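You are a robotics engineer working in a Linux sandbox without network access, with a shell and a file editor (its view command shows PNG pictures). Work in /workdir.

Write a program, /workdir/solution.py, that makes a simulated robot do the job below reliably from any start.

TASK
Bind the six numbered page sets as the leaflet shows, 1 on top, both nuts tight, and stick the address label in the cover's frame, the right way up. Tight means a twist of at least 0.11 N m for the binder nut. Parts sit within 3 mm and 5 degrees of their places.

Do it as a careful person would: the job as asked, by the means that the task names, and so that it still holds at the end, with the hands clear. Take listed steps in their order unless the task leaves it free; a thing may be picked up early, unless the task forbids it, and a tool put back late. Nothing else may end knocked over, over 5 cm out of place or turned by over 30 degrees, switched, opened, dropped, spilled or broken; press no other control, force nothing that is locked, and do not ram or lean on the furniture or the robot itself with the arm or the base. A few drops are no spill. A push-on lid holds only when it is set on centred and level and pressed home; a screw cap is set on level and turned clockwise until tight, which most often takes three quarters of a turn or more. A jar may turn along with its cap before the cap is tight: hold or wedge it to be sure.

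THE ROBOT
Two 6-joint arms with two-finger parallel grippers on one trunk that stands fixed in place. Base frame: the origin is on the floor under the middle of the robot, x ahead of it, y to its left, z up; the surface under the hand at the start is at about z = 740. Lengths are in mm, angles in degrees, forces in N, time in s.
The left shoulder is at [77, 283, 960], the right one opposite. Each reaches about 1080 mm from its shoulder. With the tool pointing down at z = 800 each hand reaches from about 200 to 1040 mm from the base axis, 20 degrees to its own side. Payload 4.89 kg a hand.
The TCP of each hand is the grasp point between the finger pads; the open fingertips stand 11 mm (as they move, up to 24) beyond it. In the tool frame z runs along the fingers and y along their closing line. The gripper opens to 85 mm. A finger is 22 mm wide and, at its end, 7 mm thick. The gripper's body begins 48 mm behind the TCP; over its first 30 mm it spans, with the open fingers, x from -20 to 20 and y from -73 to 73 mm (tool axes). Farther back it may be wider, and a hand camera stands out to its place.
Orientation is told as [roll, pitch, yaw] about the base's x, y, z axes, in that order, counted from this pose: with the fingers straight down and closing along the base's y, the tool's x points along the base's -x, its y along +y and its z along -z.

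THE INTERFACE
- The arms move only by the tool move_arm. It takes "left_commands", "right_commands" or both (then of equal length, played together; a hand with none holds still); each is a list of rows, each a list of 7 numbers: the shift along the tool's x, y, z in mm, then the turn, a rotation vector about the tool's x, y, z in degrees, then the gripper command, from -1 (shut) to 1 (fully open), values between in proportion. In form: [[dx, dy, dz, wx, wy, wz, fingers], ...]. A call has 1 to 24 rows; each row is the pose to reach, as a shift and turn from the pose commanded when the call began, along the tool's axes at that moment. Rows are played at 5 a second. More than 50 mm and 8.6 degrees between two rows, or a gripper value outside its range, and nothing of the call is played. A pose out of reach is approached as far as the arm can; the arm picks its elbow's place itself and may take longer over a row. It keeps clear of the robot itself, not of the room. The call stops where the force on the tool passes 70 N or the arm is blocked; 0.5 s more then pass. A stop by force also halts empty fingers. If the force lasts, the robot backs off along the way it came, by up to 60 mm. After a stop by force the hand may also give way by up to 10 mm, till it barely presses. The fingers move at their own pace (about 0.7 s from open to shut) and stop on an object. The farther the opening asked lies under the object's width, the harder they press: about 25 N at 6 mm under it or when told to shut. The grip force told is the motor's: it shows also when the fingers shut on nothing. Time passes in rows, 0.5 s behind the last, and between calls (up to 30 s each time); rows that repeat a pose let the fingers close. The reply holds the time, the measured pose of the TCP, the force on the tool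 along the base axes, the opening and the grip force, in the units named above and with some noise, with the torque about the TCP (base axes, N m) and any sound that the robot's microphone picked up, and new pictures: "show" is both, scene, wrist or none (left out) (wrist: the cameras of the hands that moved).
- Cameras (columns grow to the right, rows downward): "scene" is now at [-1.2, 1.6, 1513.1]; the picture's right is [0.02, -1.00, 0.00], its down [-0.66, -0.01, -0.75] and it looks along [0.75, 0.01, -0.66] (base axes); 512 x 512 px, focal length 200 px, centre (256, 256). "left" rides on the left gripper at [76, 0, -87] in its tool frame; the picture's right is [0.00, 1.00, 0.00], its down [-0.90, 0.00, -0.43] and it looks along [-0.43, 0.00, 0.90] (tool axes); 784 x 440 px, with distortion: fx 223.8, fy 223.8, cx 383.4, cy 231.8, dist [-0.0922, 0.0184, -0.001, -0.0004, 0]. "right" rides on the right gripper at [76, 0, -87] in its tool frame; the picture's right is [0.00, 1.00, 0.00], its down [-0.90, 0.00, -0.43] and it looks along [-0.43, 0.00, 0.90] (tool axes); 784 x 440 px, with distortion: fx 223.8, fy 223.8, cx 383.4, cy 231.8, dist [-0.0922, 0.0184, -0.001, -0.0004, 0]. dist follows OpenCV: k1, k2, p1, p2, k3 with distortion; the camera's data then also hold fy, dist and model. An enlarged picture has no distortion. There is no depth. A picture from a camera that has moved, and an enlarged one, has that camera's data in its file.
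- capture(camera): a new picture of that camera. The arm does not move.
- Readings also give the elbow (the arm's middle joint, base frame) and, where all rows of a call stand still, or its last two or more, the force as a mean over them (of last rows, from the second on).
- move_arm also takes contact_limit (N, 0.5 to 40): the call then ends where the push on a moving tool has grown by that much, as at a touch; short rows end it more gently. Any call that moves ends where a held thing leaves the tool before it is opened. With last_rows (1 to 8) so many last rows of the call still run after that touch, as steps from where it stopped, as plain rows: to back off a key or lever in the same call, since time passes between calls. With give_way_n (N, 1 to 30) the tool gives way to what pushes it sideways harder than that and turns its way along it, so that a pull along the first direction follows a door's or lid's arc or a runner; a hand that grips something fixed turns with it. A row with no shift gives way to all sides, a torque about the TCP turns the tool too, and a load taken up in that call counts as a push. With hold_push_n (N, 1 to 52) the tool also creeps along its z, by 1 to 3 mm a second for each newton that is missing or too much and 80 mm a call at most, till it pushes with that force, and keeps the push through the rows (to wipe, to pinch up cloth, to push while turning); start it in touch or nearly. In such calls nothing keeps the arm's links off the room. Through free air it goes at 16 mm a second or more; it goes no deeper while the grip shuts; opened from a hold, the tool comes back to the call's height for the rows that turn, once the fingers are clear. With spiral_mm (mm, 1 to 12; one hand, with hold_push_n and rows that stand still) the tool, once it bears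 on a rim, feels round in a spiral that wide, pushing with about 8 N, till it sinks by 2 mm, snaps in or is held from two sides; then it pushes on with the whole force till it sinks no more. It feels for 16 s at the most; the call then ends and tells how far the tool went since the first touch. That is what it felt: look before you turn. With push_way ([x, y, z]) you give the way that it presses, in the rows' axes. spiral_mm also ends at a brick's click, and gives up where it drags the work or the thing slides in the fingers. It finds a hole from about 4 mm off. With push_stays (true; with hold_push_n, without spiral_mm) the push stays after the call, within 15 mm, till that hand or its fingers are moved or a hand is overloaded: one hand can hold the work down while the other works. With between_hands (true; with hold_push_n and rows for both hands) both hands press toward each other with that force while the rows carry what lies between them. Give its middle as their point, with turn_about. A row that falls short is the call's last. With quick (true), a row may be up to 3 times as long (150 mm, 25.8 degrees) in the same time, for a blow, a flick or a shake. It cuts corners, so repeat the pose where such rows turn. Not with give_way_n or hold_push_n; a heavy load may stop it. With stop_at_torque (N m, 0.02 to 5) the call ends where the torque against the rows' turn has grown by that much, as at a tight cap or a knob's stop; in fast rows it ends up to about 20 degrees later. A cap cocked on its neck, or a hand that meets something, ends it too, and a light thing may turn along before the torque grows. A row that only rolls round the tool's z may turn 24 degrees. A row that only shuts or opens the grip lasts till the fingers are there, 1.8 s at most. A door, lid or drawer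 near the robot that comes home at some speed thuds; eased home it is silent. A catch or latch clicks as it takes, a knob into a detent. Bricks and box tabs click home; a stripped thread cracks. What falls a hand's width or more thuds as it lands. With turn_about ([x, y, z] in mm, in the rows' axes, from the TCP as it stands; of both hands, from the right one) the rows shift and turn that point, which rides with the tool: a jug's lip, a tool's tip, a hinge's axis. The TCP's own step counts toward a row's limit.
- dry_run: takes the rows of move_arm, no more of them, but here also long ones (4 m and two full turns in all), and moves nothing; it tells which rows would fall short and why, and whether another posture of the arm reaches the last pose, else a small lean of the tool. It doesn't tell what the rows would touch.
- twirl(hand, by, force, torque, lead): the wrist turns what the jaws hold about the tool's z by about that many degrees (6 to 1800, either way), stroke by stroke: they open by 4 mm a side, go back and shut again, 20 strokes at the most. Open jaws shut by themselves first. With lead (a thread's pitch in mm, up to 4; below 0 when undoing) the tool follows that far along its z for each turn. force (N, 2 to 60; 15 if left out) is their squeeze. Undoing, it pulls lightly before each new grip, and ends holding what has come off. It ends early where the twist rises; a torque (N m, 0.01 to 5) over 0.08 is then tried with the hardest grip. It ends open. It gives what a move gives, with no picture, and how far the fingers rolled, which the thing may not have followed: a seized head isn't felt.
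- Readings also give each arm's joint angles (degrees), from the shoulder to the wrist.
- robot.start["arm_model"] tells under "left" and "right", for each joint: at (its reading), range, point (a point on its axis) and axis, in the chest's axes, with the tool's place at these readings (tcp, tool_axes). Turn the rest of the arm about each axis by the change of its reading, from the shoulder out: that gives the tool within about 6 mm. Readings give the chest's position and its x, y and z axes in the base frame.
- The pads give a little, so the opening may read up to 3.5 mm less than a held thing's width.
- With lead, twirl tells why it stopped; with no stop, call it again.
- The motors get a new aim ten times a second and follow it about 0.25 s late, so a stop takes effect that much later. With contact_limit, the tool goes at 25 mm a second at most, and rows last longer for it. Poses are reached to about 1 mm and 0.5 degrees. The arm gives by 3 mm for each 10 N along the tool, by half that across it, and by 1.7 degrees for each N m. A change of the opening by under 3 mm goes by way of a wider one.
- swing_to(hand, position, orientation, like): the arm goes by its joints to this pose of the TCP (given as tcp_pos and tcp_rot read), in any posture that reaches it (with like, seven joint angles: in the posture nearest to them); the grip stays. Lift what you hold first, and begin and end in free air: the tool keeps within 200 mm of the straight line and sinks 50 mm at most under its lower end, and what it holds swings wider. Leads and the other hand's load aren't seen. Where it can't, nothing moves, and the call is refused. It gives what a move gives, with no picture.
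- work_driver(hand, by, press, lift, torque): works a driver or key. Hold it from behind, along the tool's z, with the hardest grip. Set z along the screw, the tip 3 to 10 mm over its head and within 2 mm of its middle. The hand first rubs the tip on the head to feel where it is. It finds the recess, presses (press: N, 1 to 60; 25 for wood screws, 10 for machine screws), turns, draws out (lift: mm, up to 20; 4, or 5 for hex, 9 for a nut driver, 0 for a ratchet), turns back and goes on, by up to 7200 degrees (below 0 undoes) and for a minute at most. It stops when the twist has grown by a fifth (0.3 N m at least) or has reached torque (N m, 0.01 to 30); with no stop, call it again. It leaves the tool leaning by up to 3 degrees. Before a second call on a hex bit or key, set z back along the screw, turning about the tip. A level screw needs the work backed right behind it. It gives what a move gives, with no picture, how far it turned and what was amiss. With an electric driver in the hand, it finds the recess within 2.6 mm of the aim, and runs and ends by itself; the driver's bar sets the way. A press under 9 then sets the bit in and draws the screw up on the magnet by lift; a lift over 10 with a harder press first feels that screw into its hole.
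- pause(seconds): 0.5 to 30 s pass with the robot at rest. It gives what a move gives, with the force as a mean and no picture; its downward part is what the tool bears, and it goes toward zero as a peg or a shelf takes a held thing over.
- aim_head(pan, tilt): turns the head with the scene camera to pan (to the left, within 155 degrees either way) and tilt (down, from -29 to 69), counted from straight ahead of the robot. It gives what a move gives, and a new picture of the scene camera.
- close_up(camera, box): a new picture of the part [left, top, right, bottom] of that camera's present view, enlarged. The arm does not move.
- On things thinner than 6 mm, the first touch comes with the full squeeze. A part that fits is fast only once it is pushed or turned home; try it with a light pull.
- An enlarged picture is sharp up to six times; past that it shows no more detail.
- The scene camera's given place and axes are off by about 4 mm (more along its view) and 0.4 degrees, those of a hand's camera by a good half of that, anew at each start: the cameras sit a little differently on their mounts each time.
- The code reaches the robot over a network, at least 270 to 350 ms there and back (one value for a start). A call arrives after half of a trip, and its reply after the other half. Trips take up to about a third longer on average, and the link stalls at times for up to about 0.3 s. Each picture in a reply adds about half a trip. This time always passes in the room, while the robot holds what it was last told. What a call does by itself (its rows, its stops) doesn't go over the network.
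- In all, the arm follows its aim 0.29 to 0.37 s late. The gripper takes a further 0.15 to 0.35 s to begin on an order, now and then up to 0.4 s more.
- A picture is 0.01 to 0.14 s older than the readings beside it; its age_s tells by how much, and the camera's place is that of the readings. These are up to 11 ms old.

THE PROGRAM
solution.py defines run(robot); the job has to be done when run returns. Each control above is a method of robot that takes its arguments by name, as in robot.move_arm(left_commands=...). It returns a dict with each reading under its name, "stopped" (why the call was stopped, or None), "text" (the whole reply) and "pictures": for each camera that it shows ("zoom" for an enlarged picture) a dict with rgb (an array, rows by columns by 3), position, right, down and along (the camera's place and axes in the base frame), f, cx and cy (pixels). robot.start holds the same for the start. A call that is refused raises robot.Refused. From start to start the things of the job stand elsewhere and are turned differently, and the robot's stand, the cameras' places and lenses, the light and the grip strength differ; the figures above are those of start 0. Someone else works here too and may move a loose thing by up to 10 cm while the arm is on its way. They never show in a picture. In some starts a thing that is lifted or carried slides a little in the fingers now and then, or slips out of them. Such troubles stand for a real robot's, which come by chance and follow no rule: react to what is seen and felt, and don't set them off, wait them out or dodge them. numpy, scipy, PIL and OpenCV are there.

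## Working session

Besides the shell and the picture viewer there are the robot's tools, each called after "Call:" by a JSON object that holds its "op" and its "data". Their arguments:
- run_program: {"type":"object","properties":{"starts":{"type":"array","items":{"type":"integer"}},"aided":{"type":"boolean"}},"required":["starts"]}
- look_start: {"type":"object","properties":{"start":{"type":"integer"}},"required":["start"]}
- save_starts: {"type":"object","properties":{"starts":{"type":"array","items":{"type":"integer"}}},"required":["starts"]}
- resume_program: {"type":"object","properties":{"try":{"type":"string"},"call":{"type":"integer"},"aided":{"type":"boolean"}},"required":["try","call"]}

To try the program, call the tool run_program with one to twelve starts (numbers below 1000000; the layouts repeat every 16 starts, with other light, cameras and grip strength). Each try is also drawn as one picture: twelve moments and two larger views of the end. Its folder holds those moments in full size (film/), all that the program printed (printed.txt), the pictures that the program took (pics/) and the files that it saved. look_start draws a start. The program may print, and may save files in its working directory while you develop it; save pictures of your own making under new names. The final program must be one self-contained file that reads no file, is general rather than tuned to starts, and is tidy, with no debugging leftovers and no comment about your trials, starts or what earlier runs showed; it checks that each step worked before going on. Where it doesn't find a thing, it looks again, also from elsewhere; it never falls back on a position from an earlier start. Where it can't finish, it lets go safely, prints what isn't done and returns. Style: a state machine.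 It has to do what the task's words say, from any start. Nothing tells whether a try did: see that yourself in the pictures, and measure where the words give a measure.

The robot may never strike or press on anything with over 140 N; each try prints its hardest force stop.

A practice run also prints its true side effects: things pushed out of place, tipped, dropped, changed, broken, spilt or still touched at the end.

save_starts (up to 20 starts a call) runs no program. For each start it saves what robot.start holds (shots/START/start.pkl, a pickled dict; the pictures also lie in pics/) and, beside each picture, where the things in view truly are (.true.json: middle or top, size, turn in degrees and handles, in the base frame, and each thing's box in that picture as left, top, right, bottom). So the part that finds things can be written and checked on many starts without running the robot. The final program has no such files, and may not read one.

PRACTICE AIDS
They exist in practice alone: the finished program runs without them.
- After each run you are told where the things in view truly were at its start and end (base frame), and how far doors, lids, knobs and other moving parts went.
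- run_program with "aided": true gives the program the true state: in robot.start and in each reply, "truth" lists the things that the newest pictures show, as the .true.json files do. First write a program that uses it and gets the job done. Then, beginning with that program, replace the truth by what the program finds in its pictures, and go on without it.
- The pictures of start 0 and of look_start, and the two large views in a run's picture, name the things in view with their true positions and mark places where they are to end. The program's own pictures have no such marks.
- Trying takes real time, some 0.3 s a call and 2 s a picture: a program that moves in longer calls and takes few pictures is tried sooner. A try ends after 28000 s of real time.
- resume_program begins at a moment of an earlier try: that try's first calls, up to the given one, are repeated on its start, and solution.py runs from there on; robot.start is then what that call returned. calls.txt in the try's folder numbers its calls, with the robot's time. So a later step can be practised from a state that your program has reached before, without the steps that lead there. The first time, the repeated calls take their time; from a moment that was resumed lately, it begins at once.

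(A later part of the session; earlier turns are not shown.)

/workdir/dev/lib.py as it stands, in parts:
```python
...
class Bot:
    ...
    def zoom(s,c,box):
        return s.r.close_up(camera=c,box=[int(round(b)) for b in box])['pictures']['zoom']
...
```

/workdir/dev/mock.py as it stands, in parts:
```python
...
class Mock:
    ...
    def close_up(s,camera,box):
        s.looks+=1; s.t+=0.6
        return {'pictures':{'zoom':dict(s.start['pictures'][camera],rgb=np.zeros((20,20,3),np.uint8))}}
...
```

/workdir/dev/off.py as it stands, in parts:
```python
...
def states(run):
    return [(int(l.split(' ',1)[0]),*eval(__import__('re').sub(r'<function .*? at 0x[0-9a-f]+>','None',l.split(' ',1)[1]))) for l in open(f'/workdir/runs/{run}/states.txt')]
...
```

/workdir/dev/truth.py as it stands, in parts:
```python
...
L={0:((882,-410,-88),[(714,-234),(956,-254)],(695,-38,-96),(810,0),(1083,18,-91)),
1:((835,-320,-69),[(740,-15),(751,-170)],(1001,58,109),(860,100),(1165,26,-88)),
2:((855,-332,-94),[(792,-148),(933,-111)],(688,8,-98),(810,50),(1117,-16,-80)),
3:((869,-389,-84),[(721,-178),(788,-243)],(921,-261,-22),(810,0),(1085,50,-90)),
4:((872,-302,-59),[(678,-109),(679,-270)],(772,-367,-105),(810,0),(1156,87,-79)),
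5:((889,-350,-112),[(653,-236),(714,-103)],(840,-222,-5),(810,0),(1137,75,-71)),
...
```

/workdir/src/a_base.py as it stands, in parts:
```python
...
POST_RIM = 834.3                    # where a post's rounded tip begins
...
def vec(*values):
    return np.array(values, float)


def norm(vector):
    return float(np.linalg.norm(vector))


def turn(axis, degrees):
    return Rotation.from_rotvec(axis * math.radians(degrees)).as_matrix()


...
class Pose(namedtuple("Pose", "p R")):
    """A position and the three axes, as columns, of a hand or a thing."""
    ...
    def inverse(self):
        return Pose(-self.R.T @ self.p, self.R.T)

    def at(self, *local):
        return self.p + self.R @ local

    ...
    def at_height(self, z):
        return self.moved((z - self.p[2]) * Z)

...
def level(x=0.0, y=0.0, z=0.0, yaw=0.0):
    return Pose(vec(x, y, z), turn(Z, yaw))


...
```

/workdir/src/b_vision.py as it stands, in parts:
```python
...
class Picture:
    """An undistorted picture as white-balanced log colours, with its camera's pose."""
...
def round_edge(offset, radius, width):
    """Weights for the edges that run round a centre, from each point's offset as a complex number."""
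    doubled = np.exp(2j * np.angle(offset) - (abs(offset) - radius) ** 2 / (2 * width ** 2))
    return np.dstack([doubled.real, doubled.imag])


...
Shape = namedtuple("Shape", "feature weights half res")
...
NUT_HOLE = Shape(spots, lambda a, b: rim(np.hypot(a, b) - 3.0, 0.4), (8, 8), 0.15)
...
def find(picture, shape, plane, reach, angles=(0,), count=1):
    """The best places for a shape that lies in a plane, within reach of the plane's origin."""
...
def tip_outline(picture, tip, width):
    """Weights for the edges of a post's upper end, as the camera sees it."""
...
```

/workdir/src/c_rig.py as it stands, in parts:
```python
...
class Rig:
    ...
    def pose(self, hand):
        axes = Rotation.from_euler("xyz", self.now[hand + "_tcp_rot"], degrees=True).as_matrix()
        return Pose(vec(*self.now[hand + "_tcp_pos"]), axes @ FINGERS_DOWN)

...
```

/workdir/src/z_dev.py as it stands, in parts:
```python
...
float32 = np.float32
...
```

```bash
cd /workdir; grep -n -B45 -A40 "SETBACK set_nut" runs/053_start250/log.txt | grep -v "page set" | cut -c1-200
```

```text
438-      T front cover (808.0, -201.0, 818.0) -90.0 0 [817.0, 819.0]
439-      T clamp bar (870.0, -201.0, 824.0) 90.0 0 [819.0, 828.0]
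440-   # sunk 15.282 [-0.1  -1.06  1.42]
441-   # sunk 15.282 [-0.1  -1.06  1.42]
442-230 440.1 r 2 [869.9, -202.7, 849.9] [0.0, 14.9, -90.1] F [0.2, -0.3, -0.8] T [-0.01, -0.02, 0.0] w 29.9 0.1 
443-231 441.6 r 2 [871.0, -202.4, 903.0] [0.0, 14.9, -90.1] F [-0.4, 0.3, 0.7] T [0.02, 0.02, 0.02] w 29.9 0.1 
444-232 442.9 pause 
445-233 442.9 close_up right [871.0, -202.4, 903.1] [0.0, 14.9, -90.1]
446-   # bar on 1.456 [-0.25 -0.64  0.  ] 0.0
447-   # tips 3.108 2.393
448-   # posts [-0.34 -0.46  0.  ] 79.05
449-== pick_nut after call 233
450-234 447.0 r 13 [561.6, -420.0, 1220.0] [0.2, -0.1, 0.1] F [-0.2, 0.6, 1.0] T [0.05, -0.01, -0.03] w 29.9 0.1 
451-235 447.0 close_up scene
452-236 447.0 close_up scene
453-237 447.0 close_up scene
454-238 447.0 close_up scene
455-   # candidate 0.817 [ 744.37 -594.37  816.  ] 15.0
456-239 447.0 close_up scene
457-240 447.0 close_up scene
458-241 447.0 close_up scene
459-242 447.0 close_up scene
460-   # candidate 1.973 [ 847.71 -451.49  749.1 ] 0.0
461-243 455.7 r 19 [795.1, -448.8, 855.7] [14.2, 23.1, -149.3] F [0.8, -0.7, 0.7] T [0.02, 0.04, -0.01] w 84.9 0.2 
462-244 457.0 pause 
463-245 457.0 close_up right [795.0, -448.8, 855.8] [14.3, 23.1, -149.2]
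464-   # nut 1.928 [ 843.54 -449.45  751.  ]
465-   # nut scores 0.635 0.881 1.385
466-   # found 0 [ 843.47 -449.48  753.  ] 0.0
467-246 462.9 r 22 [842.7, -450.5, 914.3] [0.1, 0.0, 27.9] F [1.0, 0.6, 0.1] T [-0.01, 0.0, 0.02] w 37.7 0.1 
468-247 464.6 r 3 [843.3, -448.9, 819.4] [0.1, 0.1, 27.8] F [-0.4, 0.1, 0.0] T [-0.01, 0.0, 0.02] w 37.7 0.0 
469-248 465.9 pause 
470-249 465.9 close_up right [843.2, -448.9, 819.4] [0.1, 0.0, 27.8]
471-   # nut 2.0 [ 843.51 -449.5   751.  ]
472-   # nut scores 0.512 0.836 1.467
473-   # found 0 [ 842.92 -449.76  753.  ] -0.0
474-250 467.6 r 1 [843.6, -449.9, 783.6] [0.1, 0.1, 27.8] F [-0.3, -0.7, 0.0] T [0.01, 0.0, 0.01] w 37.7 0.0 
475-251 469.4 r 4 [842.9, -450.7, 765.4] [0.1, 0.0, 27.8] F [0.6, -0.2, 0.5] T [0.03, -0.02, -0.02] w 37.7 0.0 
476-252 471.5 r 2 [842.9, -450.7, 765.2] [0.1, 0.0, 27.8] F [-0.5, -0.1, -0.9] T [0.01, 0.0, -0.01] w 22.2 30.7 
477-      T binder nut (843.0, -450.0, 747.0) -82.0 1 [741.0, 754.0]
478-253 474.0 r 7 [843.5, -448.6, 916.0] [0.1, 0.0, 27.8] F [0.1, -0.3, -0.4] T [0.01, 0.03, 0.02] w 0.0 24.6 
479-      T binder nut (916.0, -409.0, 746.0) -40.0 180 [740.0, 753.0]
480-== set_nut after call 253
481-254 475.0 r 6 [843.5, -448.4, 914.9] [0.2, 0.1, 27.6] F [0.8, -1.7, -1.4] T [0.11, 0.02, -0.02] w 0.0 24.8 stopped in row 1 (right hand): the held thing left the tool; the commanded pose is now th
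482:!! SETBACK set_nut stopped in row 1 (right hand): the held thing left the tool; the commanded pose is now the measured one
483-== recover after call 254
484-255 476.8 pause 
485-256 479.6 r 9 [842.7, -448.8, 1031.8] [0.1, 0.0, 27.7] F [-0.3, -0.1, -0.4] T [0.02, 0.0, 0.01] w 0.0 25.4 
486-== pick_nut after call 256
487-257 482.4 r 9 [561.7, -421.0, 1221.4] [0.1, -0.2, 0.3] F [-0.1, 0.1, -0.9] T [0.02, -0.01, 0.01] w 0.0 25.1 
488-258 482.4 close_up scene
489-259 482.4 close_up scene
490-260 482.4 close_up scene
491-261 482.4 close_up scene
492-   # candidate 0.813 [ 744.45 -594.34  816.  ] 15.0
493-262 482.4 close_up scene
494-263 482.4 close_up scene
495-264 482.4 close_up scene
496-265 482.4 close_up scene
497-   # candidate 1.962 [ 769.65 -379.1   749.1 ] 0.0
498-266 491.2 r 18 [715.5, -382.1, 855.7] [14.5, 23.2, -143.4] F [0.9, 0.6, -0.1] T [0.02, -0.02, -0.02] w 85.2 0.1 
499-267 492.5 pause 
500-268 492.5 close_up right [715.4, -382.2, 855.5] [14.5, 23.2, -143.3]
501-   # nut 1.927 [ 765.34 -377.04  751.  ]
502-   # nut scores 0.599 0.894 1.359
503-   # found 0 [ 765.05 -377.07  753.  ] 0.0
504-269 498.3 r 21 [764.0, -377.2, 914.4] [0.1, -0.2, 18.7] F [0.1, 0.4, 0.5] T [0.0, 0.02, 0.02] w 37.8 0.1 
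505-270 499.9 r 3 [763.6, -377.6, 819.2] [0.1, -0.1, 18.6] F [0.1, 0.5, -0.1] T [0.01, 0.0, -0.01] w 37.8 0.1 
506-271 501.2 pause 
507-272 501.2 close_up right [763.5, -377.7, 819.7] [0.1, -0.2, 18.6]
508-   # nut 1.998 [ 765.34 -377.24  751.  ]
509-   # nut scores 0.46 0.836 1.462
510-   # found 0 [ 764.76 -377.54  753.  ] 0.0
511-273 503.0 r 1 [764.2, -378.5, 785.6] [-0.1, 0.0, 18.6] F [0.2, -0.6, -0.1] T [0.01, -0.02, 0.03] w 37.8 0.1 
512-274 505.0 r 5 [764.5, -376.7, 765.1] [-0.3, 0.2, 18.6] F [0.3, 0.5, 0.0] T [-0.03, -0.03, 0.0] w 37.8 0.1 
513-275 506.9 r 2 [764.5, -376.9, 764.6] [-0.3, 0.2, 18.6] F [0.7, 0.2, 0.2] T [0.01, 0.01, 0.01] w 23.2 31.1 
514-      T binder nut (765.0, -377.0, 747.0) 76.0 0 [740.0, 753.0]
515-276 509.5 r 7 [764.5, -378.5, 915.1] [0.1, 0.1, 18.6] F [0.7, 0.5, 0.5] T [-0.01, 0.02, 0.0] w 23.2 31.0 
516-      T binder nut (765.0, -378.0, 897.0) 76.0 0 [890.0, 903.0]
517-== set_nut after call 276
518-277 511.3 r 4 [825.1, -242.5, 949.6] [0.2, 0.2, 12.5] F [-0.1, 0.3, -0.7] T [-0.05, 0.01, 0.01] w 23.2 30.8 
519-      T binder nut (826.0, -242.0, 932.0) 70.0 0 [925.0, 938.0]
520-278 513.2 r 4 [824.5, -240.4, 854.1] [0.2, 0.1, 12.5] F [1.1, 0.2, -0.2] T [0.01, -0.03, -0.02] w 23.2 31.0 
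521-      T binder nut (825.0, -240.0, 836.0) 70.0 0 [829.0, 842.0]
522-279 515.6 r 9 [825.3, -241.6, 843.8] [0.2, 0.2, 12.5] F [0.4, -0.1, 0.7] T [0.02, 0.01, 0.05] w 23.2 30.8 stopped in row 8 (right hand): the force on the tool changed by as much as was asked; the 
```

```bash
cd /workdir; grep -n -m1 -B22 "SETBACK pick_bar" runs/053_start257/log.txt | grep -v "page set" | cut -c1-200; tail -2 runs/053_start257/states.txt | head -1 | grep -o "'obstacles.*" | cut -c1-1500; for r in runs/0*_start{1,17,33,49,65,81,97,113,129,145,209,225,241}; do [ -f $r/log.txt ] && grep -H "# drag" $r/log.txt | head -1 | cut -c1-200; done; for r in runs/048_start209 runs/051_start241; do tail -1 $r/states.txt | grep -o "'leaflet.*" | cut -c1-300; done
```

```text
334-161 313.0 close_up scene
335-162 313.0 close_up scene
336-163 313.0 close_up scene
337-   # candidate 1.319 [1080.26 -115.8   746.3 ] -87.0
338-164 323.0 r 17 [1018.5, -130.9, 846.9] [15.8, 25.0, -129.7] F [-0.1, 0.8, 0.3] T [-0.01, 0.0, 0.0] w 85.3 0.1 
339-165 324.4 pause 
340-166 324.4 close_up right [1018.9, -131.2, 846.7] [16.0, 25.1, -129.6]
341-   # clamp bar 0.86 [1080.17 -118.48  747.  ]
342-167 330.9 r 24 [1023.7, -129.9, 875.9] [0.0, -30.1, 16.5] F [-0.7, -0.6, -0.4] T [0.02, 0.01, 0.02] w 85.3 0.0 
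343-168 332.2 r 1 [1021.4, -132.1, 848.9] [0.0, -30.2, 16.5] F [-0.8, -0.1, -0.4] T [0.02, 0.0, 0.04] w 85.3 0.1 
344-169 333.5 pause 
345-170 333.5 close_up right [1021.5, -132.2, 848.1] [0.0, -30.1, 16.5]
346-   # clamp bar 1.339 [1078.78 -114.94  747.  ]
347-171 338.7 r 17 [559.0, -427.1, 1218.4] [0.3, -0.2, 0.1] F [1.3, -0.3, -0.5] T [0.01, -0.01, 0.0] w 85.3 0.1 
348-172 344.2 l 21 [930.7, 123.9, 1026.5] [12.4, 20.6, -168.5] F [0.8, 0.3, -0.1] T [-0.02, -0.01, 0.02] w 85.3 0.1 
349-173 345.7 pause 
350-174 345.7 close_up left [930.8, 124.0, 1026.5] [12.4, 20.6, -168.5]
351-   # candidate 1.965 [1002.16   55.69  746.3 ] -72.0
352-175 348.5 l 4 [948.5, 84.0, 890.8] [14.0, 22.9, -168.5] F [-0.6, -0.3, 0.2] T [-0.02, 0.03, -0.01] w 84.8 0.0 
353-176 349.9 pause 
354-177 349.9 close_up left [948.5, 84.0, 890.8] [14.1, 22.9, -168.4]
355-   # clamp bar 1.949 [1002.02   56.44  747.  ]
356:!! SETBACK pick_bar the clamp bar is out of reach
'obstacles': {'cradle': Box(pose=Pose(p=array([890.658098, 100.804946, 774.      ]), R=array([[ 0.999936, -0.011356,  0.      ],        [ 0.011356,  0.999936,  0.      ],        [ 0.      ,  0.      ,  1.      ]])), half=array([ 59.5, 122. ,  34. ])), 'stack': Box(pose=Pose(p=array([851.160645, 100.356399, 807.65    ]), R=array([[ 0.999936, -0.011356,  0.      ],        [ 0.011356,  0.999936,  0.      ],        [ 0.      ,  0.      ,  1.      ]])), half=array([ 84.  , 107.  ,  12.65])), 'posts': Box(pose=Pose(p=array([921.156131, 101.151293, 791.5     ]), R=array([[ 0.999936, -0.011356,  0.      ],        [ 0.011356,  0.999936,  0.      ],        [ 0.      ,  0.      ,  1.      ]])), half=array([12. , 54. , 51.5])), 'leaflet': Box(pose=Pose(p=array([1111.757386,   22.992192,  868.      ]), R=array([[ 0.93955 , -0.017452,  0.341968],        [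 0.0164  ,  0.999848,  0.005969],        [-0.34202 ,  0.      ,  0.939693]])), half=array([ 15., 215., 145.])), 'rack': Box(pose=Pose(p=array([840.675335, 389.595486, 777.5     ]), R=array([[ 1.      , -0.000141,  0.      ],        [ 0.000141,  1.      ,  0.      ],        [ 0.      ,  0.      ,  1.      ]])), half=array([130. ,  75. ,  37.5])), 'feeder': Box(pose=Pose(p=array([ 884.317158, -303.30065 ,  778.      ]), R=array([[ 0.93358 , -0.358368,  0.      ],        [ 0.358368,  0.93358 ,  0.      ],        [ 0.      ,  0.      ,  1.      ]])), half=array([63., 62., 38.])), 'label': Box(pose=Pose(p=array([ 838.571717, -320.86068 ,  816. 
runs/035_start1/log.txt:   # drag right [1013.76   -9.62  770.77] [[   0.      0.      0.  ]
runs/039_start49/log.txt:   # drag right [1014.31   -9.59  770.77] [[   0.      0.      0.  ]
runs/041_start65/log.txt:   # drag right [1014.34  -10.14  770.77] [[   0.      0.      0.  ]
runs/048_start209/log.txt:   # drag right [1014.06   -9.64  770.77] [[   0.      0.      0.  ]
runs/051_start241/log.txt:   # drag right [1014.18   -9.75  770.77] [[   0.      0.      0.  ]
'leaflet': Box(pose=Pose(p=array([1137.271404,   20.488369,  868.      ]), R=array([[ 0.93955 , -0.017452,  0.341968],        [ 0.0164  ,  0.999848,  0.005969],        [-0.34202 ,  0.      ,  0.939693]])), half=array([ 15., 215., 145.])), 'rack': Box(pose=Pose(p=array([840.901681, 388.870545, 777.5 
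'leaflet': Box(pose=Pose(p=array([1128.162689,   15.206013,  868.      ]), R=array([[ 0.93912 , -0.034899,  0.341812],        [ 0.032795,  0.999391,  0.011936],        [-0.34202 ,  0.      ,  0.939693]])), half=array([ 15., 215., 145.])), 'rack': Box(pose=Pose(p=array([841.264231, 390.008737, 777.5 
```

```bash
cd /workdir; cat > solution.py <<'EOF'
def run(robot):
    print(robot.start['text'][:900])
    r = robot.capture(camera='right')
    for t in r.get('truth', []):
        if 'nut' in t['name'] or 'bar' in t['name'] or 'binder' in t['name']:
            print(t['name'], t['centre'], t['yaw'], t['tilt'], t['foot_top_z'])
    robot.close_up(camera='right', box=[283, 200, 483, 320])
EOF
```

```text
(no output)
```

Call:
{"op": "resume_program", "data": {"try": "052_start250", "call": 261, "aided": true}}

```text
start 250: the program ran to its end; ended at 494 s after 2 calls; force stops 0; side effects: pb nut0 is still touched; picture: runs/054_start250/film.png
truly, at the start (base frame, mm): red page set middle [755.0, 90.0, 839.0], turned -90.0 degrees; orange page set middle [857.0, 90.0, 851.0], turned -90.0 degrees; yellow page set middle [687.0, 90.0, 831.0], turned -90.0 degrees; green page set middle [823.0, 90.0, 847.0], turned -90.0 degrees; blue page set middle [721.0, 90.0, 835.0], turned -90.0 degrees; purple page set middle [789.0, 90.0, 843.0], turned -90.0 degrees; front cover middle [891.0, 90.0, 846.0], turned -90.0 degrees; address label middle [743.0, -595.0, 815.0], turned -75.0 degrees; clamp bar middle [931.0, -78.0, 744.0], turned 104.0 degrees; binder nut middle [843.0, -450.0, 746.0], turned -95.0 degrees; binder nut middle [765.0, -377.0, 746.0], turned 75.0 degrees; post binder middle [810.0, -200.0, 818.0], turned -90.0 degrees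; label feeder middle [790.0, -582.0, 777.0], turned -75.0 degrees
truly, at the end (base frame, mm): red page set middle [801.0, -199.0, 816.0], turned -90.0 degrees; orange page set middle [800.0, -199.0, 814.0], turned -90.0 degrees; yellow page set middle [800.0, -199.0, 811.0], turned -90.0 degrees; green page set middle [799.0, -200.0, 809.0], turned -90.0 degrees; blue page set middle [799.0, -200.0, 807.0], turned -90.0 degrees; purple page set middle [800.0, -200.0, 804.0], turned -90.0 degrees; front cover middle [810.0, -199.0, 818.0], turned -90.0 degrees; address label middle [743.0, -595.0, 815.0], turned -75.0 degrees; clamp bar middle [872.0, -201.0, 824.0], turned -90.0 degrees; binder nut middle [869.0, -240.0, 843.0], turned -100.0 degrees; binder nut middle [765.0, -377.0, 746.0], turned 75.0 degrees; post binder middle [809.0, -200.0, 818.0], turned -90.0 degrees; leaflet middle [1147.0, -293.0, 873.0], turned -85.0 degrees; label feeder middle [790.0, -582.0, 777.0], turned -75.0 degrees
time: 492.9
left_tcp_pos: [560.5, 421.1, 1216.8]
left_tcp_rot: [-0.1, 0.2, -0.1]
left_contact_force: [-0.3, 0.2, 0.2]
left_ft_torque: [0.04, 0.0, -0.02]
left_width: 10.0
left_finger_force: 0.1
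left_joint angles: [-15.7, -0.3, 0.0, 79.4, 78.9, 89.9, -15.8]
left_elbow: [58.4, 412.4, 1386.7]
right_tcp_pos: [868.1, -240.2, 856.6]
right_tcp_rot: [-0.4, 0.0, 12.5]
right_contact_force: [0.8, -0.4, 0.6]
right_ft_torque: [-0.02, -0.02, -0.01]
right_width: 22.0
right_finger_force: 31.2
right_joint angles: [3.3, 53.6, 0.0, 53.2, 106.9, 90.4, -9.2]
right_elbow: [400.5, -393.2, 1212.3]
right joints allow a turn about the tool's z of: [180.0, -160.0]
chest position: [0.1, 0.3, 960.1]
chest axes: [[1.0, 0.0, 0.0], [0.0, 1.0, 0.0], [0.0, 0.0, 1.0]]
head pan, tilt: [-0.1, 42.0]
hardest press of base, trunk or arm so far: 31 N
stopped in row 6 (right hand): the force on the tool changed by as much as was 
clamp bar [872.0, -201.0, 824.0] -90.0 0 [819.0, 828.0]
binder nut [869.0, -240.0, 843.0] -100.0 1 [836.0, 849.0]
binder nut [765.0, -377.0, 746.0] 75.0 0 [740.0, 753.0]
post binder [809.0, -200.0, 818.0] -90.0 0 [800.0, 836.0]
```

```bash
cd /workdir; cp dev/final_052.py solution.py; cat > dev/sunk.py <<'EOF'
import sys,re,glob
rows=[]
for run in sorted(sum([glob.glob('/workdir/runs/'+a) for a in sys.argv[1:]],[])):
    try: L=open(run+'/log.txt').read().split('\n')
    except: continue
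    st=None; last=None; seen=0
    for l in L:
        if l.startswith('=='): st=l.split()[1]; seen=0
        if re.match(r'\d+ \S+ [lr] ',l): last=l
        if st=='set_nut' and '# sunk' in l:
            seen+=1
            if seen==1: rows.append([run[-12:],float(l.split()[2]),'stopped' in last])
            else: rows[-1].append(float(l.split()[2]))
        if st=='set_nut' and '# nut on post' in l: rows[-1].append(l.split('post')[1])
print(len(rows))
for r in sorted(rows,key=lambda r:r[1])[:12]+sorted(rows,key=lambda r:r[1])[-12:]: print(r)
print('no stop',sum(not r[2] for r in rows))
EOF
python3 dev/sunk.py '03[5-9]*' '04*' '05*'
```

```text
109
['048_start209', -0.599, True, 2.904, ' 0.944 [2.37 2.52 0.  ]']
['051_start236', -0.415, True, 3.207, ' 0.945 [1.14 1.04 0.  ]']
['051_start229', -0.409, True, 3.218, ' 0.933 [2.37 1.76 0.  ]']
['048_start201', -0.401, True, 3.297, ' 0.952 [-1.32  0.11  0.  ]']
['048_start203', -0.401, True, 3.098, ' 0.933 [0.02 1.98 0.  ]']
['/037_start45', -0.4, True, 3.8, ' 0.919 [ 0.5  -1.68  0.  ]']
['/037_start16', -0.399, True, 3.197, ' 0.948 [1.82 0.74 0.  ]']
['051_start231', -0.399, True, 3.298, ' 0.937 [-0.06 -1.93  0.  ]']
['048_start200', -0.389, True, 3.411, ' 0.773 [3.62 2.67 0.  ]']
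['/039_start50', -0.3, True, 3.198, ' 0.952 [ 0.78 -2.06  0.  ]']
['/039_start63', -0.299, True, 3.203, ' 0.927 [ 1.92 -0.23  0.  ]']
['/039_start56', -0.295, True, 3.301, ' 0.939 [0.39 2.37 0.  ]']
['/035_start12', 3.4, True, 3.4, ' 0.951 [ 0.03 -0.57  0.  ]']
['s/035_start5', 3.4, True, 3.4, ' 0.936 [0.74 0.39 0.  ]']
['/037_start47', 3.401, True, 3.401, ' 0.939 [0.58 0.17 0.  ]']
['/041_start58', 3.401, True, 3.401, ' 0.944 [0.1  0.35 0.  ]', ' 0.935 [ 0.12 -0.26  0.  ]']
['/039_start52', 3.5, True, 3.5, ' 0.945 [-0.03 -0.59  0.  ]']
['053_start250', 3.5, True, 3.5, ' 0.957 [0.95 0.47 0.  ]']
['/035_start10', 3.6, True, 3.6, ' 0.928 [-0.8  -0.31  0.  ]']
['053_start250', 3.6, True, 3.6, ' 0.945 [0.14 0.09 0.  ]']
['/035_start10', 3.7, True, 3.7, ' 0.917 [-0.52 -0.28  0.  ]']
['048_start205', 3.701, True, 3.701, ' 0.931 [-0.54  0.53  0.  ]']
['048_start208', 4.702, True, 4.702, ' 0.931 [-1.33 -0.29  0.  ]']
['/037_start40', 6.2, True, 6.2, ' 0.832 [2.45 1.32 0.  ]']
no stop 1
```

```bash
cd /workdir; cat dev/droplog.py; grep -H "left the tool" runs/0{3[3-9],4[1-3],48,51,53}*/log.txt | grep -v SETBACK | cut -c1-150; echo; grep -h "# gauge" runs/0{3[5-9],4[1-3],48,51,53}*/log.txt | awk '{print $3}' | sort -n | tr '\n' ' '; echo; grep -H "# nut in hand" runs/0{3[5-9],4[1-3],48,51,53}*/log.txt | tr -d '[]' | awk '{d=sqrt($7*$7+$8*$8); if(d>1.5) print $1,$6,$7,$8}'; grep -H "# bar in hand" runs/0{3[5-9],4[1-3],48,51,53}*/log.txt | tr -d '[]' | awk '{d=sqrt($6*$6+$7*$7+$8*$8); if(d>2.2) print $1,$6,$7,$8,$9}'
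```

```text
import glob,re,sys
from collections import Counter
C=Counter()
for d in sorted(glob.glob('/workdir/runs/'+sys.argv[1]+'*')):
    L=open(d+'/log.txt').read().split('\n'); out=[]; last=None
    for i,l in enumerate(L):
        if '# DROPPED' in l:
            j=i
            while '# LANDED' not in L[j] and j<len(L)-1: j+=1
            T=[x for x in L[i-3:j] if 'T binder nut' in x]
            if T:
                m=re.search(r'\((.*)\) (\S+) (\d+)',T[-1]); t=int(m.group(3)); out.append('D%d'%t); C[round(t/10)*10]+=1
            else: out.append('D?')
        m=re.search(r'# lie Lie\(tilt=(\d+).*\) ([\d.-]+)',l)
        if m: out.append('%s/%.1f'%(m.group(1),float(m.group(2))))
        if 'RIGHTING' in l: out.append('R')
        if '# SETBACK' in l: out.append('['+l[17:45]+']')
        if '# drag' in l: out.append('DRAG')
    print(d[-3:],*out)
print(C)
runs/035_start14/log.txt:102 203.4 l 21 [680.3, 189.8, 1011.4] [-23.1, 0.2, 89.9] F [-1.1, 1.1, 0.0] T [0.0, -0.06, 0.0] w 0.0 stopped in row 7 (left 
runs/035_start5/log.txt:69 139.4 l 22 [760.0, 282.8, 1030.6] [-26.0, 0.3, 89.9] F [-1.6, 1.1, -0.2] T [-0.01, -0.02, -0.01] w 0.0 stopped in row 7 (le
runs/035_start5/log.txt:202 402.4 r 6 [680.2, -119.2, 919.4] [0.0, -32.1, 26.2] F [-2.0, 0.0, -0.3] T [0.0, -0.1, -0.01] w 0.2 stopped in row 1 (right
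runs/037_start12/log.txt:218 439.0 r 7 [808.9, -223.0, 914.1] [0.1, -17.9, -0.6] F [0.5, -0.9, 0.4] T [0.05, 0.02, -0.01] w 0.0 stopped in row 7 (righ
runs/037_start25/log.txt:130 253.1 l 21 [683.4, 292.0, 1024.9] [-30.7, 0.2, 90.0] F [1.1, 0.1, -0.5] T [-0.01, -0.01, -0.04] w 0.0 stopped in row 8 (l
runs/037_start5/log.txt:73 142.5 l 22 [747.9, 286.8, 1037.2] [-30.3, 0.2, 89.8] F [0.9, 1.4, -0.7] T [-0.03, -0.01, 0.0] w 0.0 stopped in row 8 (left 
runs/039_start49/log.txt:118 226.8 l 21 [729.5, 390.0, 1030.4] [-31.4, -0.1, 90.1] F [-0.8, 0.5, 0.3] T [-0.01, -0.01, -0.04] w 0.1 stopped in row 8 (
runs/039_start50/log.txt:218 414.0 r 5 [779.0, -152.3, 917.5] [-0.2, -10.0, 20.8] F [-0.9, 0.4, -0.6] T [0.01, 0.03, 0.01] w 0.0 stopped in row 1 (rig
runs/041_start65/log.txt:53 104.0 l 21 [710.5, 392.6, 1010.4] [-25.9, 0.1, 90.2] F [2.3, 0.7, -2.6] T [-0.1, 0.07, -0.02] w 0.0 28.6 stopped in row 7 
runs/048_start201/log.txt:230 408.2 r 7 [751.8, -389.0, 887.3] [-0.1, 0.0, 2.3] F [0.6, -0.8, -1.1] T [0.04, 0.07, 0.02] w 0.0 24.7 stopped in row 7 (
runs/048_start202/log.txt:74 143.4 l 22 [741.8, 88.1, 1040.6] [-34.7, 0.2, 89.9] F [1.4, 0.4, -2.3] T [0.0, 0.01, -0.02] w 0.0 36.4 stopped in row 9 (
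runs/048_start206/log.txt:382 741.4 r 7 [798.1, -271.5, 910.5] [-0.2, -9.7, 41.9] F [0.2, 0.3, -0.5] T [0.01, 0.01, 0.02] w 0.0 27.0 stopped in row 7 
runs/048_start208/log.txt:105 214.4 l 23 [791.4, 288.5, 1036.3] [-28.2, -0.1, 90.0] F [0.4, 0.1, -0.4] T [-0.04, -0.02, 0.0] w 0.1 28.2 stopped in row
runs/053_start250/log.txt:143 272.5 l 24 [819.0, 92.8, 1042.3] [-30.4, -0.1, 90.2] F [-0.8, 0.0, -0.6] T [-0.02, 0.02, -0.01] w 0.0 24.9 stopped in ro
runs/053_start250/log.txt:254 475.0 r 6 [843.5, -448.4, 914.9] [0.2, 0.1, 27.6] F [0.8, -1.7, -1.4] T [0.11, 0.02, -0.02] w 0.0 24.8 stopped in row 1 

-1.603 -0.901 -0.8 -0.6 -0.5 -0.5 -0.405 -0.403 -0.401 -0.401 -0.4 -0.4 -0.395 -0.39 -0.39 -0.306 -0.303 -0.301 -0.3 -0.3 -0.3 -0.3 -0.3 -0.3 -0.3 -0.3 -0.3 -0.3 -0.3 -0.3 -0.3 -0.3 -0.297 -0.297 -0.295 -0.295 -0.246 -0.21 -0.21 -0.209 -0.205 -0.205 -0.203 -0.201 -0.2 -0.2 -0.2 -0.2 -0.2 -0.2 -0.2 -0.2 -0.2 -0.2 -0.2 -0.195 -0.109 -0.106 -0.106 -0.103 -0.101 -0.101 -0.1 -0.1 -0.1 -0.1 -0.1 -0.1 -0.1 -0.1 -0.1 -0.1 -0.1 -0.097 -0.095 -0.095 -0.086 -0.003 -0.003 -0.003 -0.0 -0.0 -0.0 -0.0 0.0 0.0 0.003 0.011 0.014 0.088 0.1 0.1 0.1 0.102 0.107 0.114 0.2 0.603 
runs/035_start1/log.txt: 0.777 -1.55 -0.3
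runs/035_start14/log.txt: 0.84 -2.85 0.28
runs/035_start5/log.txt: 0.93 2.41 -0.02
runs/037_start20/log.txt: 0.91 -2.68 0.19
runs/037_start40/log.txt: 0.699 -4.42 -0.1
runs/037_start5/log.txt: 0.918 -1.51 0.16
runs/037_start5/log.txt: 0.859 -2.2 -0.64
runs/039_start56/log.txt: 0.859 -3.1 0.2
runs/039_start73/log.txt: 0.735 -1.51 0.05
runs/048_start201/log.txt: 0.858 -1.99 0.12
runs/048_start203/log.txt: 0.888 -1.8 -1.72
runs/048_start204/log.txt: 0.913 1.58 -0.01
runs/048_start206/log.txt: 0.856 -1.91 -0.85
runs/048_start209/log.txt: 0.886 -1.51 -1.32
runs/048_start211/log.txt: 0.879 -1.55 -0.15
runs/051_start229/log.txt: 0.896 -1.39 -1.16
runs/051_start230/log.txt: 0.911 0.54 -1.46
runs/051_start236/log.txt: 0.877 -1.71 -0.69
runs/051_start241/log.txt: 0.921 -1.69 -0.45
runs/051_start241/log.txt: 0.899 -2.83 2.54
runs/051_start242/log.txt: 0.87 -0.5 -1.78
runs/035_start12/log.txt: -0.17 1.07 -2.75 -0.006
runs/035_start5/log.txt: -0.43 1.24 -4.88 -0.06
runs/041_start58/log.txt: -0.24 -0.02 -2.7 0.059
runs/041_start77/log.txt: -0.16 -2.55 -2.09 0.092
runs/048_start205/log.txt: -0.26 0.89 -2.26 -0.053
runs/048_start206/log.txt: 0.05 0.14 -2.73 0.189
runs/051_start234/log.txt: 0.3 -0.22 -3.18 0.277
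```

```bash
cd /workdir/dev; cat > t57.py <<'EOF'
import glob
exec(''.join(open('/workdir/src/'+f).read() for f in('a_base.py','b_vision.py','c_rig.py','d_job.py')))
from truth import L
array=np.array; float32=np.float32
np.set_printoptions(precision=1,suppress=True,linewidth=200)
for run in sorted(glob.glob('/workdir/runs/048*')+glob.glob('/workdir/runs/05[13]*'),key=lambda r:int(r.split('start')[1])%16):
    n=int(run.split('start')[1])%16
    name,d,r=eval([l for l in open(run+'/states.txt') if "'pick_sheet'" in l][0].split(' ',1)[1])
    lf=L[n][4]; true=level(lf[0],lf[1],740,lf[2]+90)@level(-96)
    if 'leaflet' not in r['obstacles']: print(n,'none'); continue
    foot=r['obstacles']['leaflet'].pose@Pose(vec(60,0,128),turn(Y,20)).inverse()
    eye=vec(*r['lens']['scene']['position']); t=(d['posts']@level(-62)).at_height(802).p; s=t-r['head_shift']
    a=(s-eye)/norm(s-eye); b=(t-eye)/norm(t-eye); R=turn(np.cross(a,b),57.3)
    w=R@(foot.p-eye); c=eye+w*(740-eye[2])/w[2]
    print(n,r['head_shift'][:2],'raw',true.inverse().at(*foot.p)[:2],'shift',true.inverse().at(*(foot.p+r['head_shift']))[:2],'rot',true.inverse().at(*c)[:2],round(foot.yaw-true.yaw,1))
EOF
timeout 100 python3 t57.py; grep -h -A6 "# sunk -0" ../runs/051_start2{29,36}/log.txt | cut -c1-300 | head -40; grep -h -i "felt\|first touch" ../runs/0[345]*/log.txt | sed 's/[0-9.]\+/N/g' | sort | uniq -c
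```

```text
0 [0.8 4.7] raw [  4.  -13.5] shift [ 4.8 -8.7] rot [ 5.  -7.9] -2.0
0 [18.2 -6. ] raw [-17.    2.2] shift [ 1.3 -3.5] rot [ 5.9 -4.2] -2.0
1 [-1.3  2.6] raw [ 8.1 -3.5] shift [ 6.9 -0.9] rot [ 6.6 -0.3] -1.0
1 [20.1  0.8] raw [-17.3  -0.1] shift [ 2.8 -0. ] rot [ 8.5 -1.5] -1.0
1 [4.9 8.1] raw [-1.2 -9.5] shift [ 4.  -1.6] rot [ 5.5 -0.5] 0.0
2 [5.9 1.9] raw [-2.  -5.4] shift [ 4.2 -4.5] rot [ 6.  -4.9] -1.0
2 [-8.4  1.1] raw [16.5 -5.1] shift [ 8.4 -2.6] rot [ 6.  -1.3] -1.0
3 [6.4 3.4] raw [ -1.8 -10.8] shift [ 4.6 -7.5] rot [ 6.3 -6.7] 0.0
4 [1.7 2.3] raw [  3.5 -12.8] shift [  5.6 -10.8] rot [  6.3 -10.4] 0.0
5 [-1.8 -5.2] raw [ 9.7 -3.3] shift [ 6.3 -7.6] rot [ 5.3 -8.5] -1.0
6 [-14.1   2.9] raw [24.9 -3.1] shift [10.6 -4.2] rot [ 6.6 -5.5] 0.0
7 [-8.4 -0.5] raw [19.3 20.4] shift [11.  19.1] rot [ 9.5 19.6] -4.0
8 [3.2 7.3] raw [ 1.9 -4.3] shift [5.5 2.9] rot [6.4 3.8] 0.0
8 [ 3.6 -2.8] raw [1. 5.] shift [4.5 2. ] rot [5.4 1.1] 0.0
9 [7.9 2.8] raw [-4.9 -2.9] shift [1.7 2.3] rot [3.9 3.4] 1.0
9 [0.1 7.4] raw [ 4.5 -0. ] shift [2.1 7. ] rot [1.7 8.3] -0.0
10 [ 4.  -4.5] raw [ 2.1 -2.8] shift [ 5.7 -7.6] rot [ 7.2 -9.1] 2.0
10 [-3.5  5.2] raw [  9.8 -11.6] shift [ 6.8 -6.1] rot [ 5.4 -4.5] 0.0
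10 [ 8.3 -5. ] raw [-4.1 -1.1] shift [ 3.7 -6.8] rot [ 6.8 -8.9] 1.0
11 [ 5.8 -3.4] raw [-1.5  1.2] shift [ 4.9 -1.1] rot [ 7. -1.] 1.0
11 [-3.   5.8] raw [ 10.1 -10.1] shift [ 6.1 -4.9] rot [ 4.9 -4.1] 1.0
12 [-6.6  3.5] raw [ 15.8 -10.6] shift [ 9.2 -7.1] rot [ 7.8 -7. ] 3.0
12 [ -9.  -13.3] raw [17.7  8.7] shift [ 8.7 -4.6] rot [ 6.6 -7.3] 1.0
13 [-7.2 -6.8] raw [14.9 -4.5] shift [  7.1 -10.6] rot [  5.  -11.9] -1.0
14 [16.9  6.8] raw [-19.2 -18.5] shift [ -0.9 -17.9] rot [  4.5 -18. ] 0.0
15 [-9.7  2.1] raw [15.   5.6] shift [5.1 4.4] rot [2.4 3. ] 2.0
   # sunk -0.409 [-0.4   0.87  3.41]
234 448.0 r 3 [866.7, -41.9, 861.7] [0.3, -31.8, 24.8] F [0.0, -0.2, 1.0] T [-0.04, 0.01, 0.03] w 23.8 23.8 stopped in row 3 (right hand): it sank and bears again, or is held from two sides; the commanded pose is now t
      T red page set (802.0, 2.0, 816.0) -90.0 0 [815.0, 817.0]
      T orange page set (802.0, 2.0, 814.0) -90.0 0 [813.0, 815.0]
      T yellow page set (802.0, 0.0, 811.0) -89.0 0 [810.0, 813.0]
      T green page set (802.0, 0.0, 809.0) -89.0 0 [808.0, 810.0]
      T blue page set (802.0, 1.0, 807.0) -90.0 0 [805.0, 808.0]
--
   # sunk -0.415 [-0.08 -0.    3.42]
235 450.9 r 3 [865.4, 8.1, 859.8] [-0.1, -24.9, 27.9] F [2.5, -1.5, 1.5] T [-0.02, -0.01, -0.06] w 22.1 20.9 stopped in row 3 (right hand): it sank and bears again, or is held from two sides; the commanded pose is now t
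      T red page set (800.0, 51.0, 816.0) -89.0 0 [815.0, 817.0]
      T orange page set (801.0, 50.0, 814.0) -89.0 0 [813.0, 815.0]
      T yellow page set (800.0, 50.0, 811.0) -89.0 0 [810.0, 813.0]
      T green page set (800.0, 50.0, 809.0) -89.0 0 [808.0, 810.0]
      T blue page set (800.0, 50.0, 807.0) -89.0 0 [805.0, 808.0]
      2 the left tool went since the first touch: [-N, -N, -N]
      2 the left tool went since the first touch: [N, -N, -N]
      1 the left tool went since the first touch: [N, -N, N]
      1 the left tool went since the first touch: [N, N, -N]
     15 the right tool went since the first touch: [-N, -N, -N]
      1 the right tool went since the first touch: [-N, -N, N]
      7 the right tool went since the first touch: [-N, N, -N]
     10 the right tool went since the first touch: [N, -N, -N]
      5 the right tool went since the first touch: [N, -N, N]
     19 the right tool went since the first touch: [N, N, -N]
```

```bash
cd /workdir/dev; cat ../runs/052_start250/pics/306_zoom.json; cat off.py | head -30; cat > t58.py <<'EOF'
import glob,json,re,sys
from PIL import Image
exec(''.join(open('/workdir/src/'+f).read() for f in('a_base.py','b_vision.py','c_rig.py','d_job.py')))
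def NOTE(*a): pass
np.set_printoptions(precision=2,suppress=True,linewidth=200)
def load(f):
    j=json.load(open(f[:-3]+'json')); j['rgb']=np.array(Image.open(f).convert('RGB'))
    return Picture(j,Pose(vec(*j['position']),np.column_stack([j['right'],j['down'],j['along']])),np.float32([4.2,4.4,4.2]))
RIM=Shape(edges,lambda a,b:round_edge(a+1j*b,11.6,0.4),(14,14),0.25)
def scores(p,xy,z):
    top=level(*xy,z); tip=level(*xy,POST_RIM)
    return vec(find(p,NUT_HOLE,top,7)[0].score,find(p,RIM,top,7)[0].score,find(p,Shape(edges,tip_outline(p,tip,0.15),(7,7),0.15),tip,7)[0].score)
if __name__=='__main__':
  print('250',scores(load('/workdir/runs/052_start250/pics/306_zoom.png'),(872,-240),846))
  for run in sorted(glob.glob('/workdir/runs/051*')):
    fs=sorted(glob.glob(run+'/pics/*zoom.png'),key=lambda f:int(f.split('/')[-1].split('_')[0])); k=-1; out=[]; n=0
    from truth import L; B=L[int(run.split('start')[1])%16][3]
    for l in open(run+'/log.txt'):
        if ' close_up ' in l: k+=1
        if '# bar on' in l: p=load(fs[k]); out+=['bare',scores(p,(B[0]+62,B[1]-40),846),scores(p,(B[0]+62,B[1]+40),846),'nut']
        if '# nut on post' in l:
            if n<4: out.append(scores(load(fs[k]),(B[0]+62,B[1]+40*(-1,-1,1,1)[n]),(846,841)[n%2]))
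            n+=1
    print(run[-3:],*out)
EOF
timeout 280 python3 t58.py
```

```text
{"position": [793.9, -256.2, 998.4], "right": [-0.2182, 0.9759, -0.0075], "down": [0.8799, 0.2, 0.431], "along": [0.4222, 0.0874, -0.9023], "f": 1323.9, "cx": 384.8, "cy": 181.3, "age_s": 0.038}import sys,glob,json
exec(''.join(open('/workdir/src/'+f).read() for f in('a_base.py','b_vision.py','c_rig.py','d_job.py')))
from truth import L
from PIL import Image
np.set_printoptions(precision=2,suppress=True,linewidth=200)
def NOTE(*a): print('  #',*a)
def load(f,mount=None,cam=None):
    c=json.load(open(f.replace('.png','.json'))); c['rgb']=np.array(Image.open(f).convert('RGB'))
    cam=cam or 'scene'
    u=table_colour(log_colours({'rgb':np.array(Image.open(f.rsplit('/',1)[0]+f'/000_{cam}.png').convert('RGB'))}))
    return Picture(c,Pose(vec(*c['position']),np.column_stack([c['right'],c['down'],c['along']]))@(mount or level()),u)
def zooms(run):
    """[(state, camera, file)]"""
    fs=sorted(glob.glob(f'/workdir/runs/{run}/pics/*zoom.png')); out=[]; st=None
    for l in open(f'/workdir/runs/{run}/log.txt'):
        if l.startswith('=='): st=l.split()[1]
        elif 'close_up' in l and len(out)<len(fs): out.append((st,l.split()[3],fs[len(out)]))
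    return out
array=np.array; float32=np.float32; Lie=lambda **k:k
def states(run):
    return [(int(l.split(' ',1)[0]),*eval(__import__('re').sub(r'<function .*? at 0x[0-9a-f]+>','None',l.split(' ',1)[1]))) for l in open(f'/workdir/runs/{run}/states.txt')]
def lay(run): return L[int(run.split('start')[1])%16]
250 [0.37 0.26 2.17]
228 bare [0.13 0.45 2.36] [0.53 0.44 2.44] nut [0.9  1.64 3.1 ] [0.78 1.2  3.78] [0.91 1.63 3.09] [0.82 1.4  2.97]
229 bare [0.35 0.44 2.43] [0.48 0.31 2.32] nut [0.93 1.85 1.48] [0.85 1.48 2.97] [0.92 1.67 1.02] [0.86 1.47 2.73]
230 bare [0.36 0.46 2.81] [0.5  0.31 2.29] nut [0.96 1.49 1.04] [0.96 1.58 3.34] [0.95 1.53 1.64] [0.95 1.21 2.72]
231 bare [0.45 0.4  2.03] [0.37 0.41 1.83] nut [0.94 1.34 2.67] [0.95 1.21 3.17] [0.92 1.77 2.67] [0.78 1.44 3.23]
232 bare [0.39 0.45 3.07] [0.52 0.38 2.6 ] nut [0.89 1.48 3.52] [0.95 1.65 3.31] [0.91 1.55 2.1 ] [0.93 1.33 3.2 ]
233 bare [0.17 0.41 2.83] [0.52 0.29 2.41] nut [0.93 1.7  1.56] [0.86 1.57 3.24] [0.93 1.69 2.35] [0.94 1.43 2.74]
234 bare [0.18 0.4  2.57] [0.43 0.38 2.3 ] nut [0.94 1.65 3.24] [0.93 1.37 3.51] [0.94 1.64 3.22] [0.93 1.48 3.01]
235 bare [0.24 0.42 2.79] [0.46 0.31 2.16] nut [0.93 1.7  3.19] [0.92 1.71 2.74] [0.92 1.64 3.15] [0.93 1.8  2.05]
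236 bare [0.43 0.46 3.1 ] [0.53 0.4  2.19] nut [0.94 1.05 1.43] [0.94 1.37 3.24] [0.93 1.13 1.26] [0.92 1.5  2.98]
240 bare [0.34 0.36 2.22] [0.5  0.3  1.91] nut [0.92 1.72 3.2 ] [0.91 1.6  3.2 ] [0.93 1.71 3.  ] [0.93 1.45 2.92]
241 bare [0.43 0.38 2.27] [0.29 0.36 3.25] nut [0.88 1.64 1.12] [0.94 1.71 2.48] [0.93 1.76 2.46] [0.92 1.47 2.81]
242 bare [0.38 0.41 2.85] [0.5  0.38 2.39] nut [0.95 1.43 2.87] [0.93 1.32 3.11] [0.95 1.49 1.22] [0.9  1.34 2.8 ]
```

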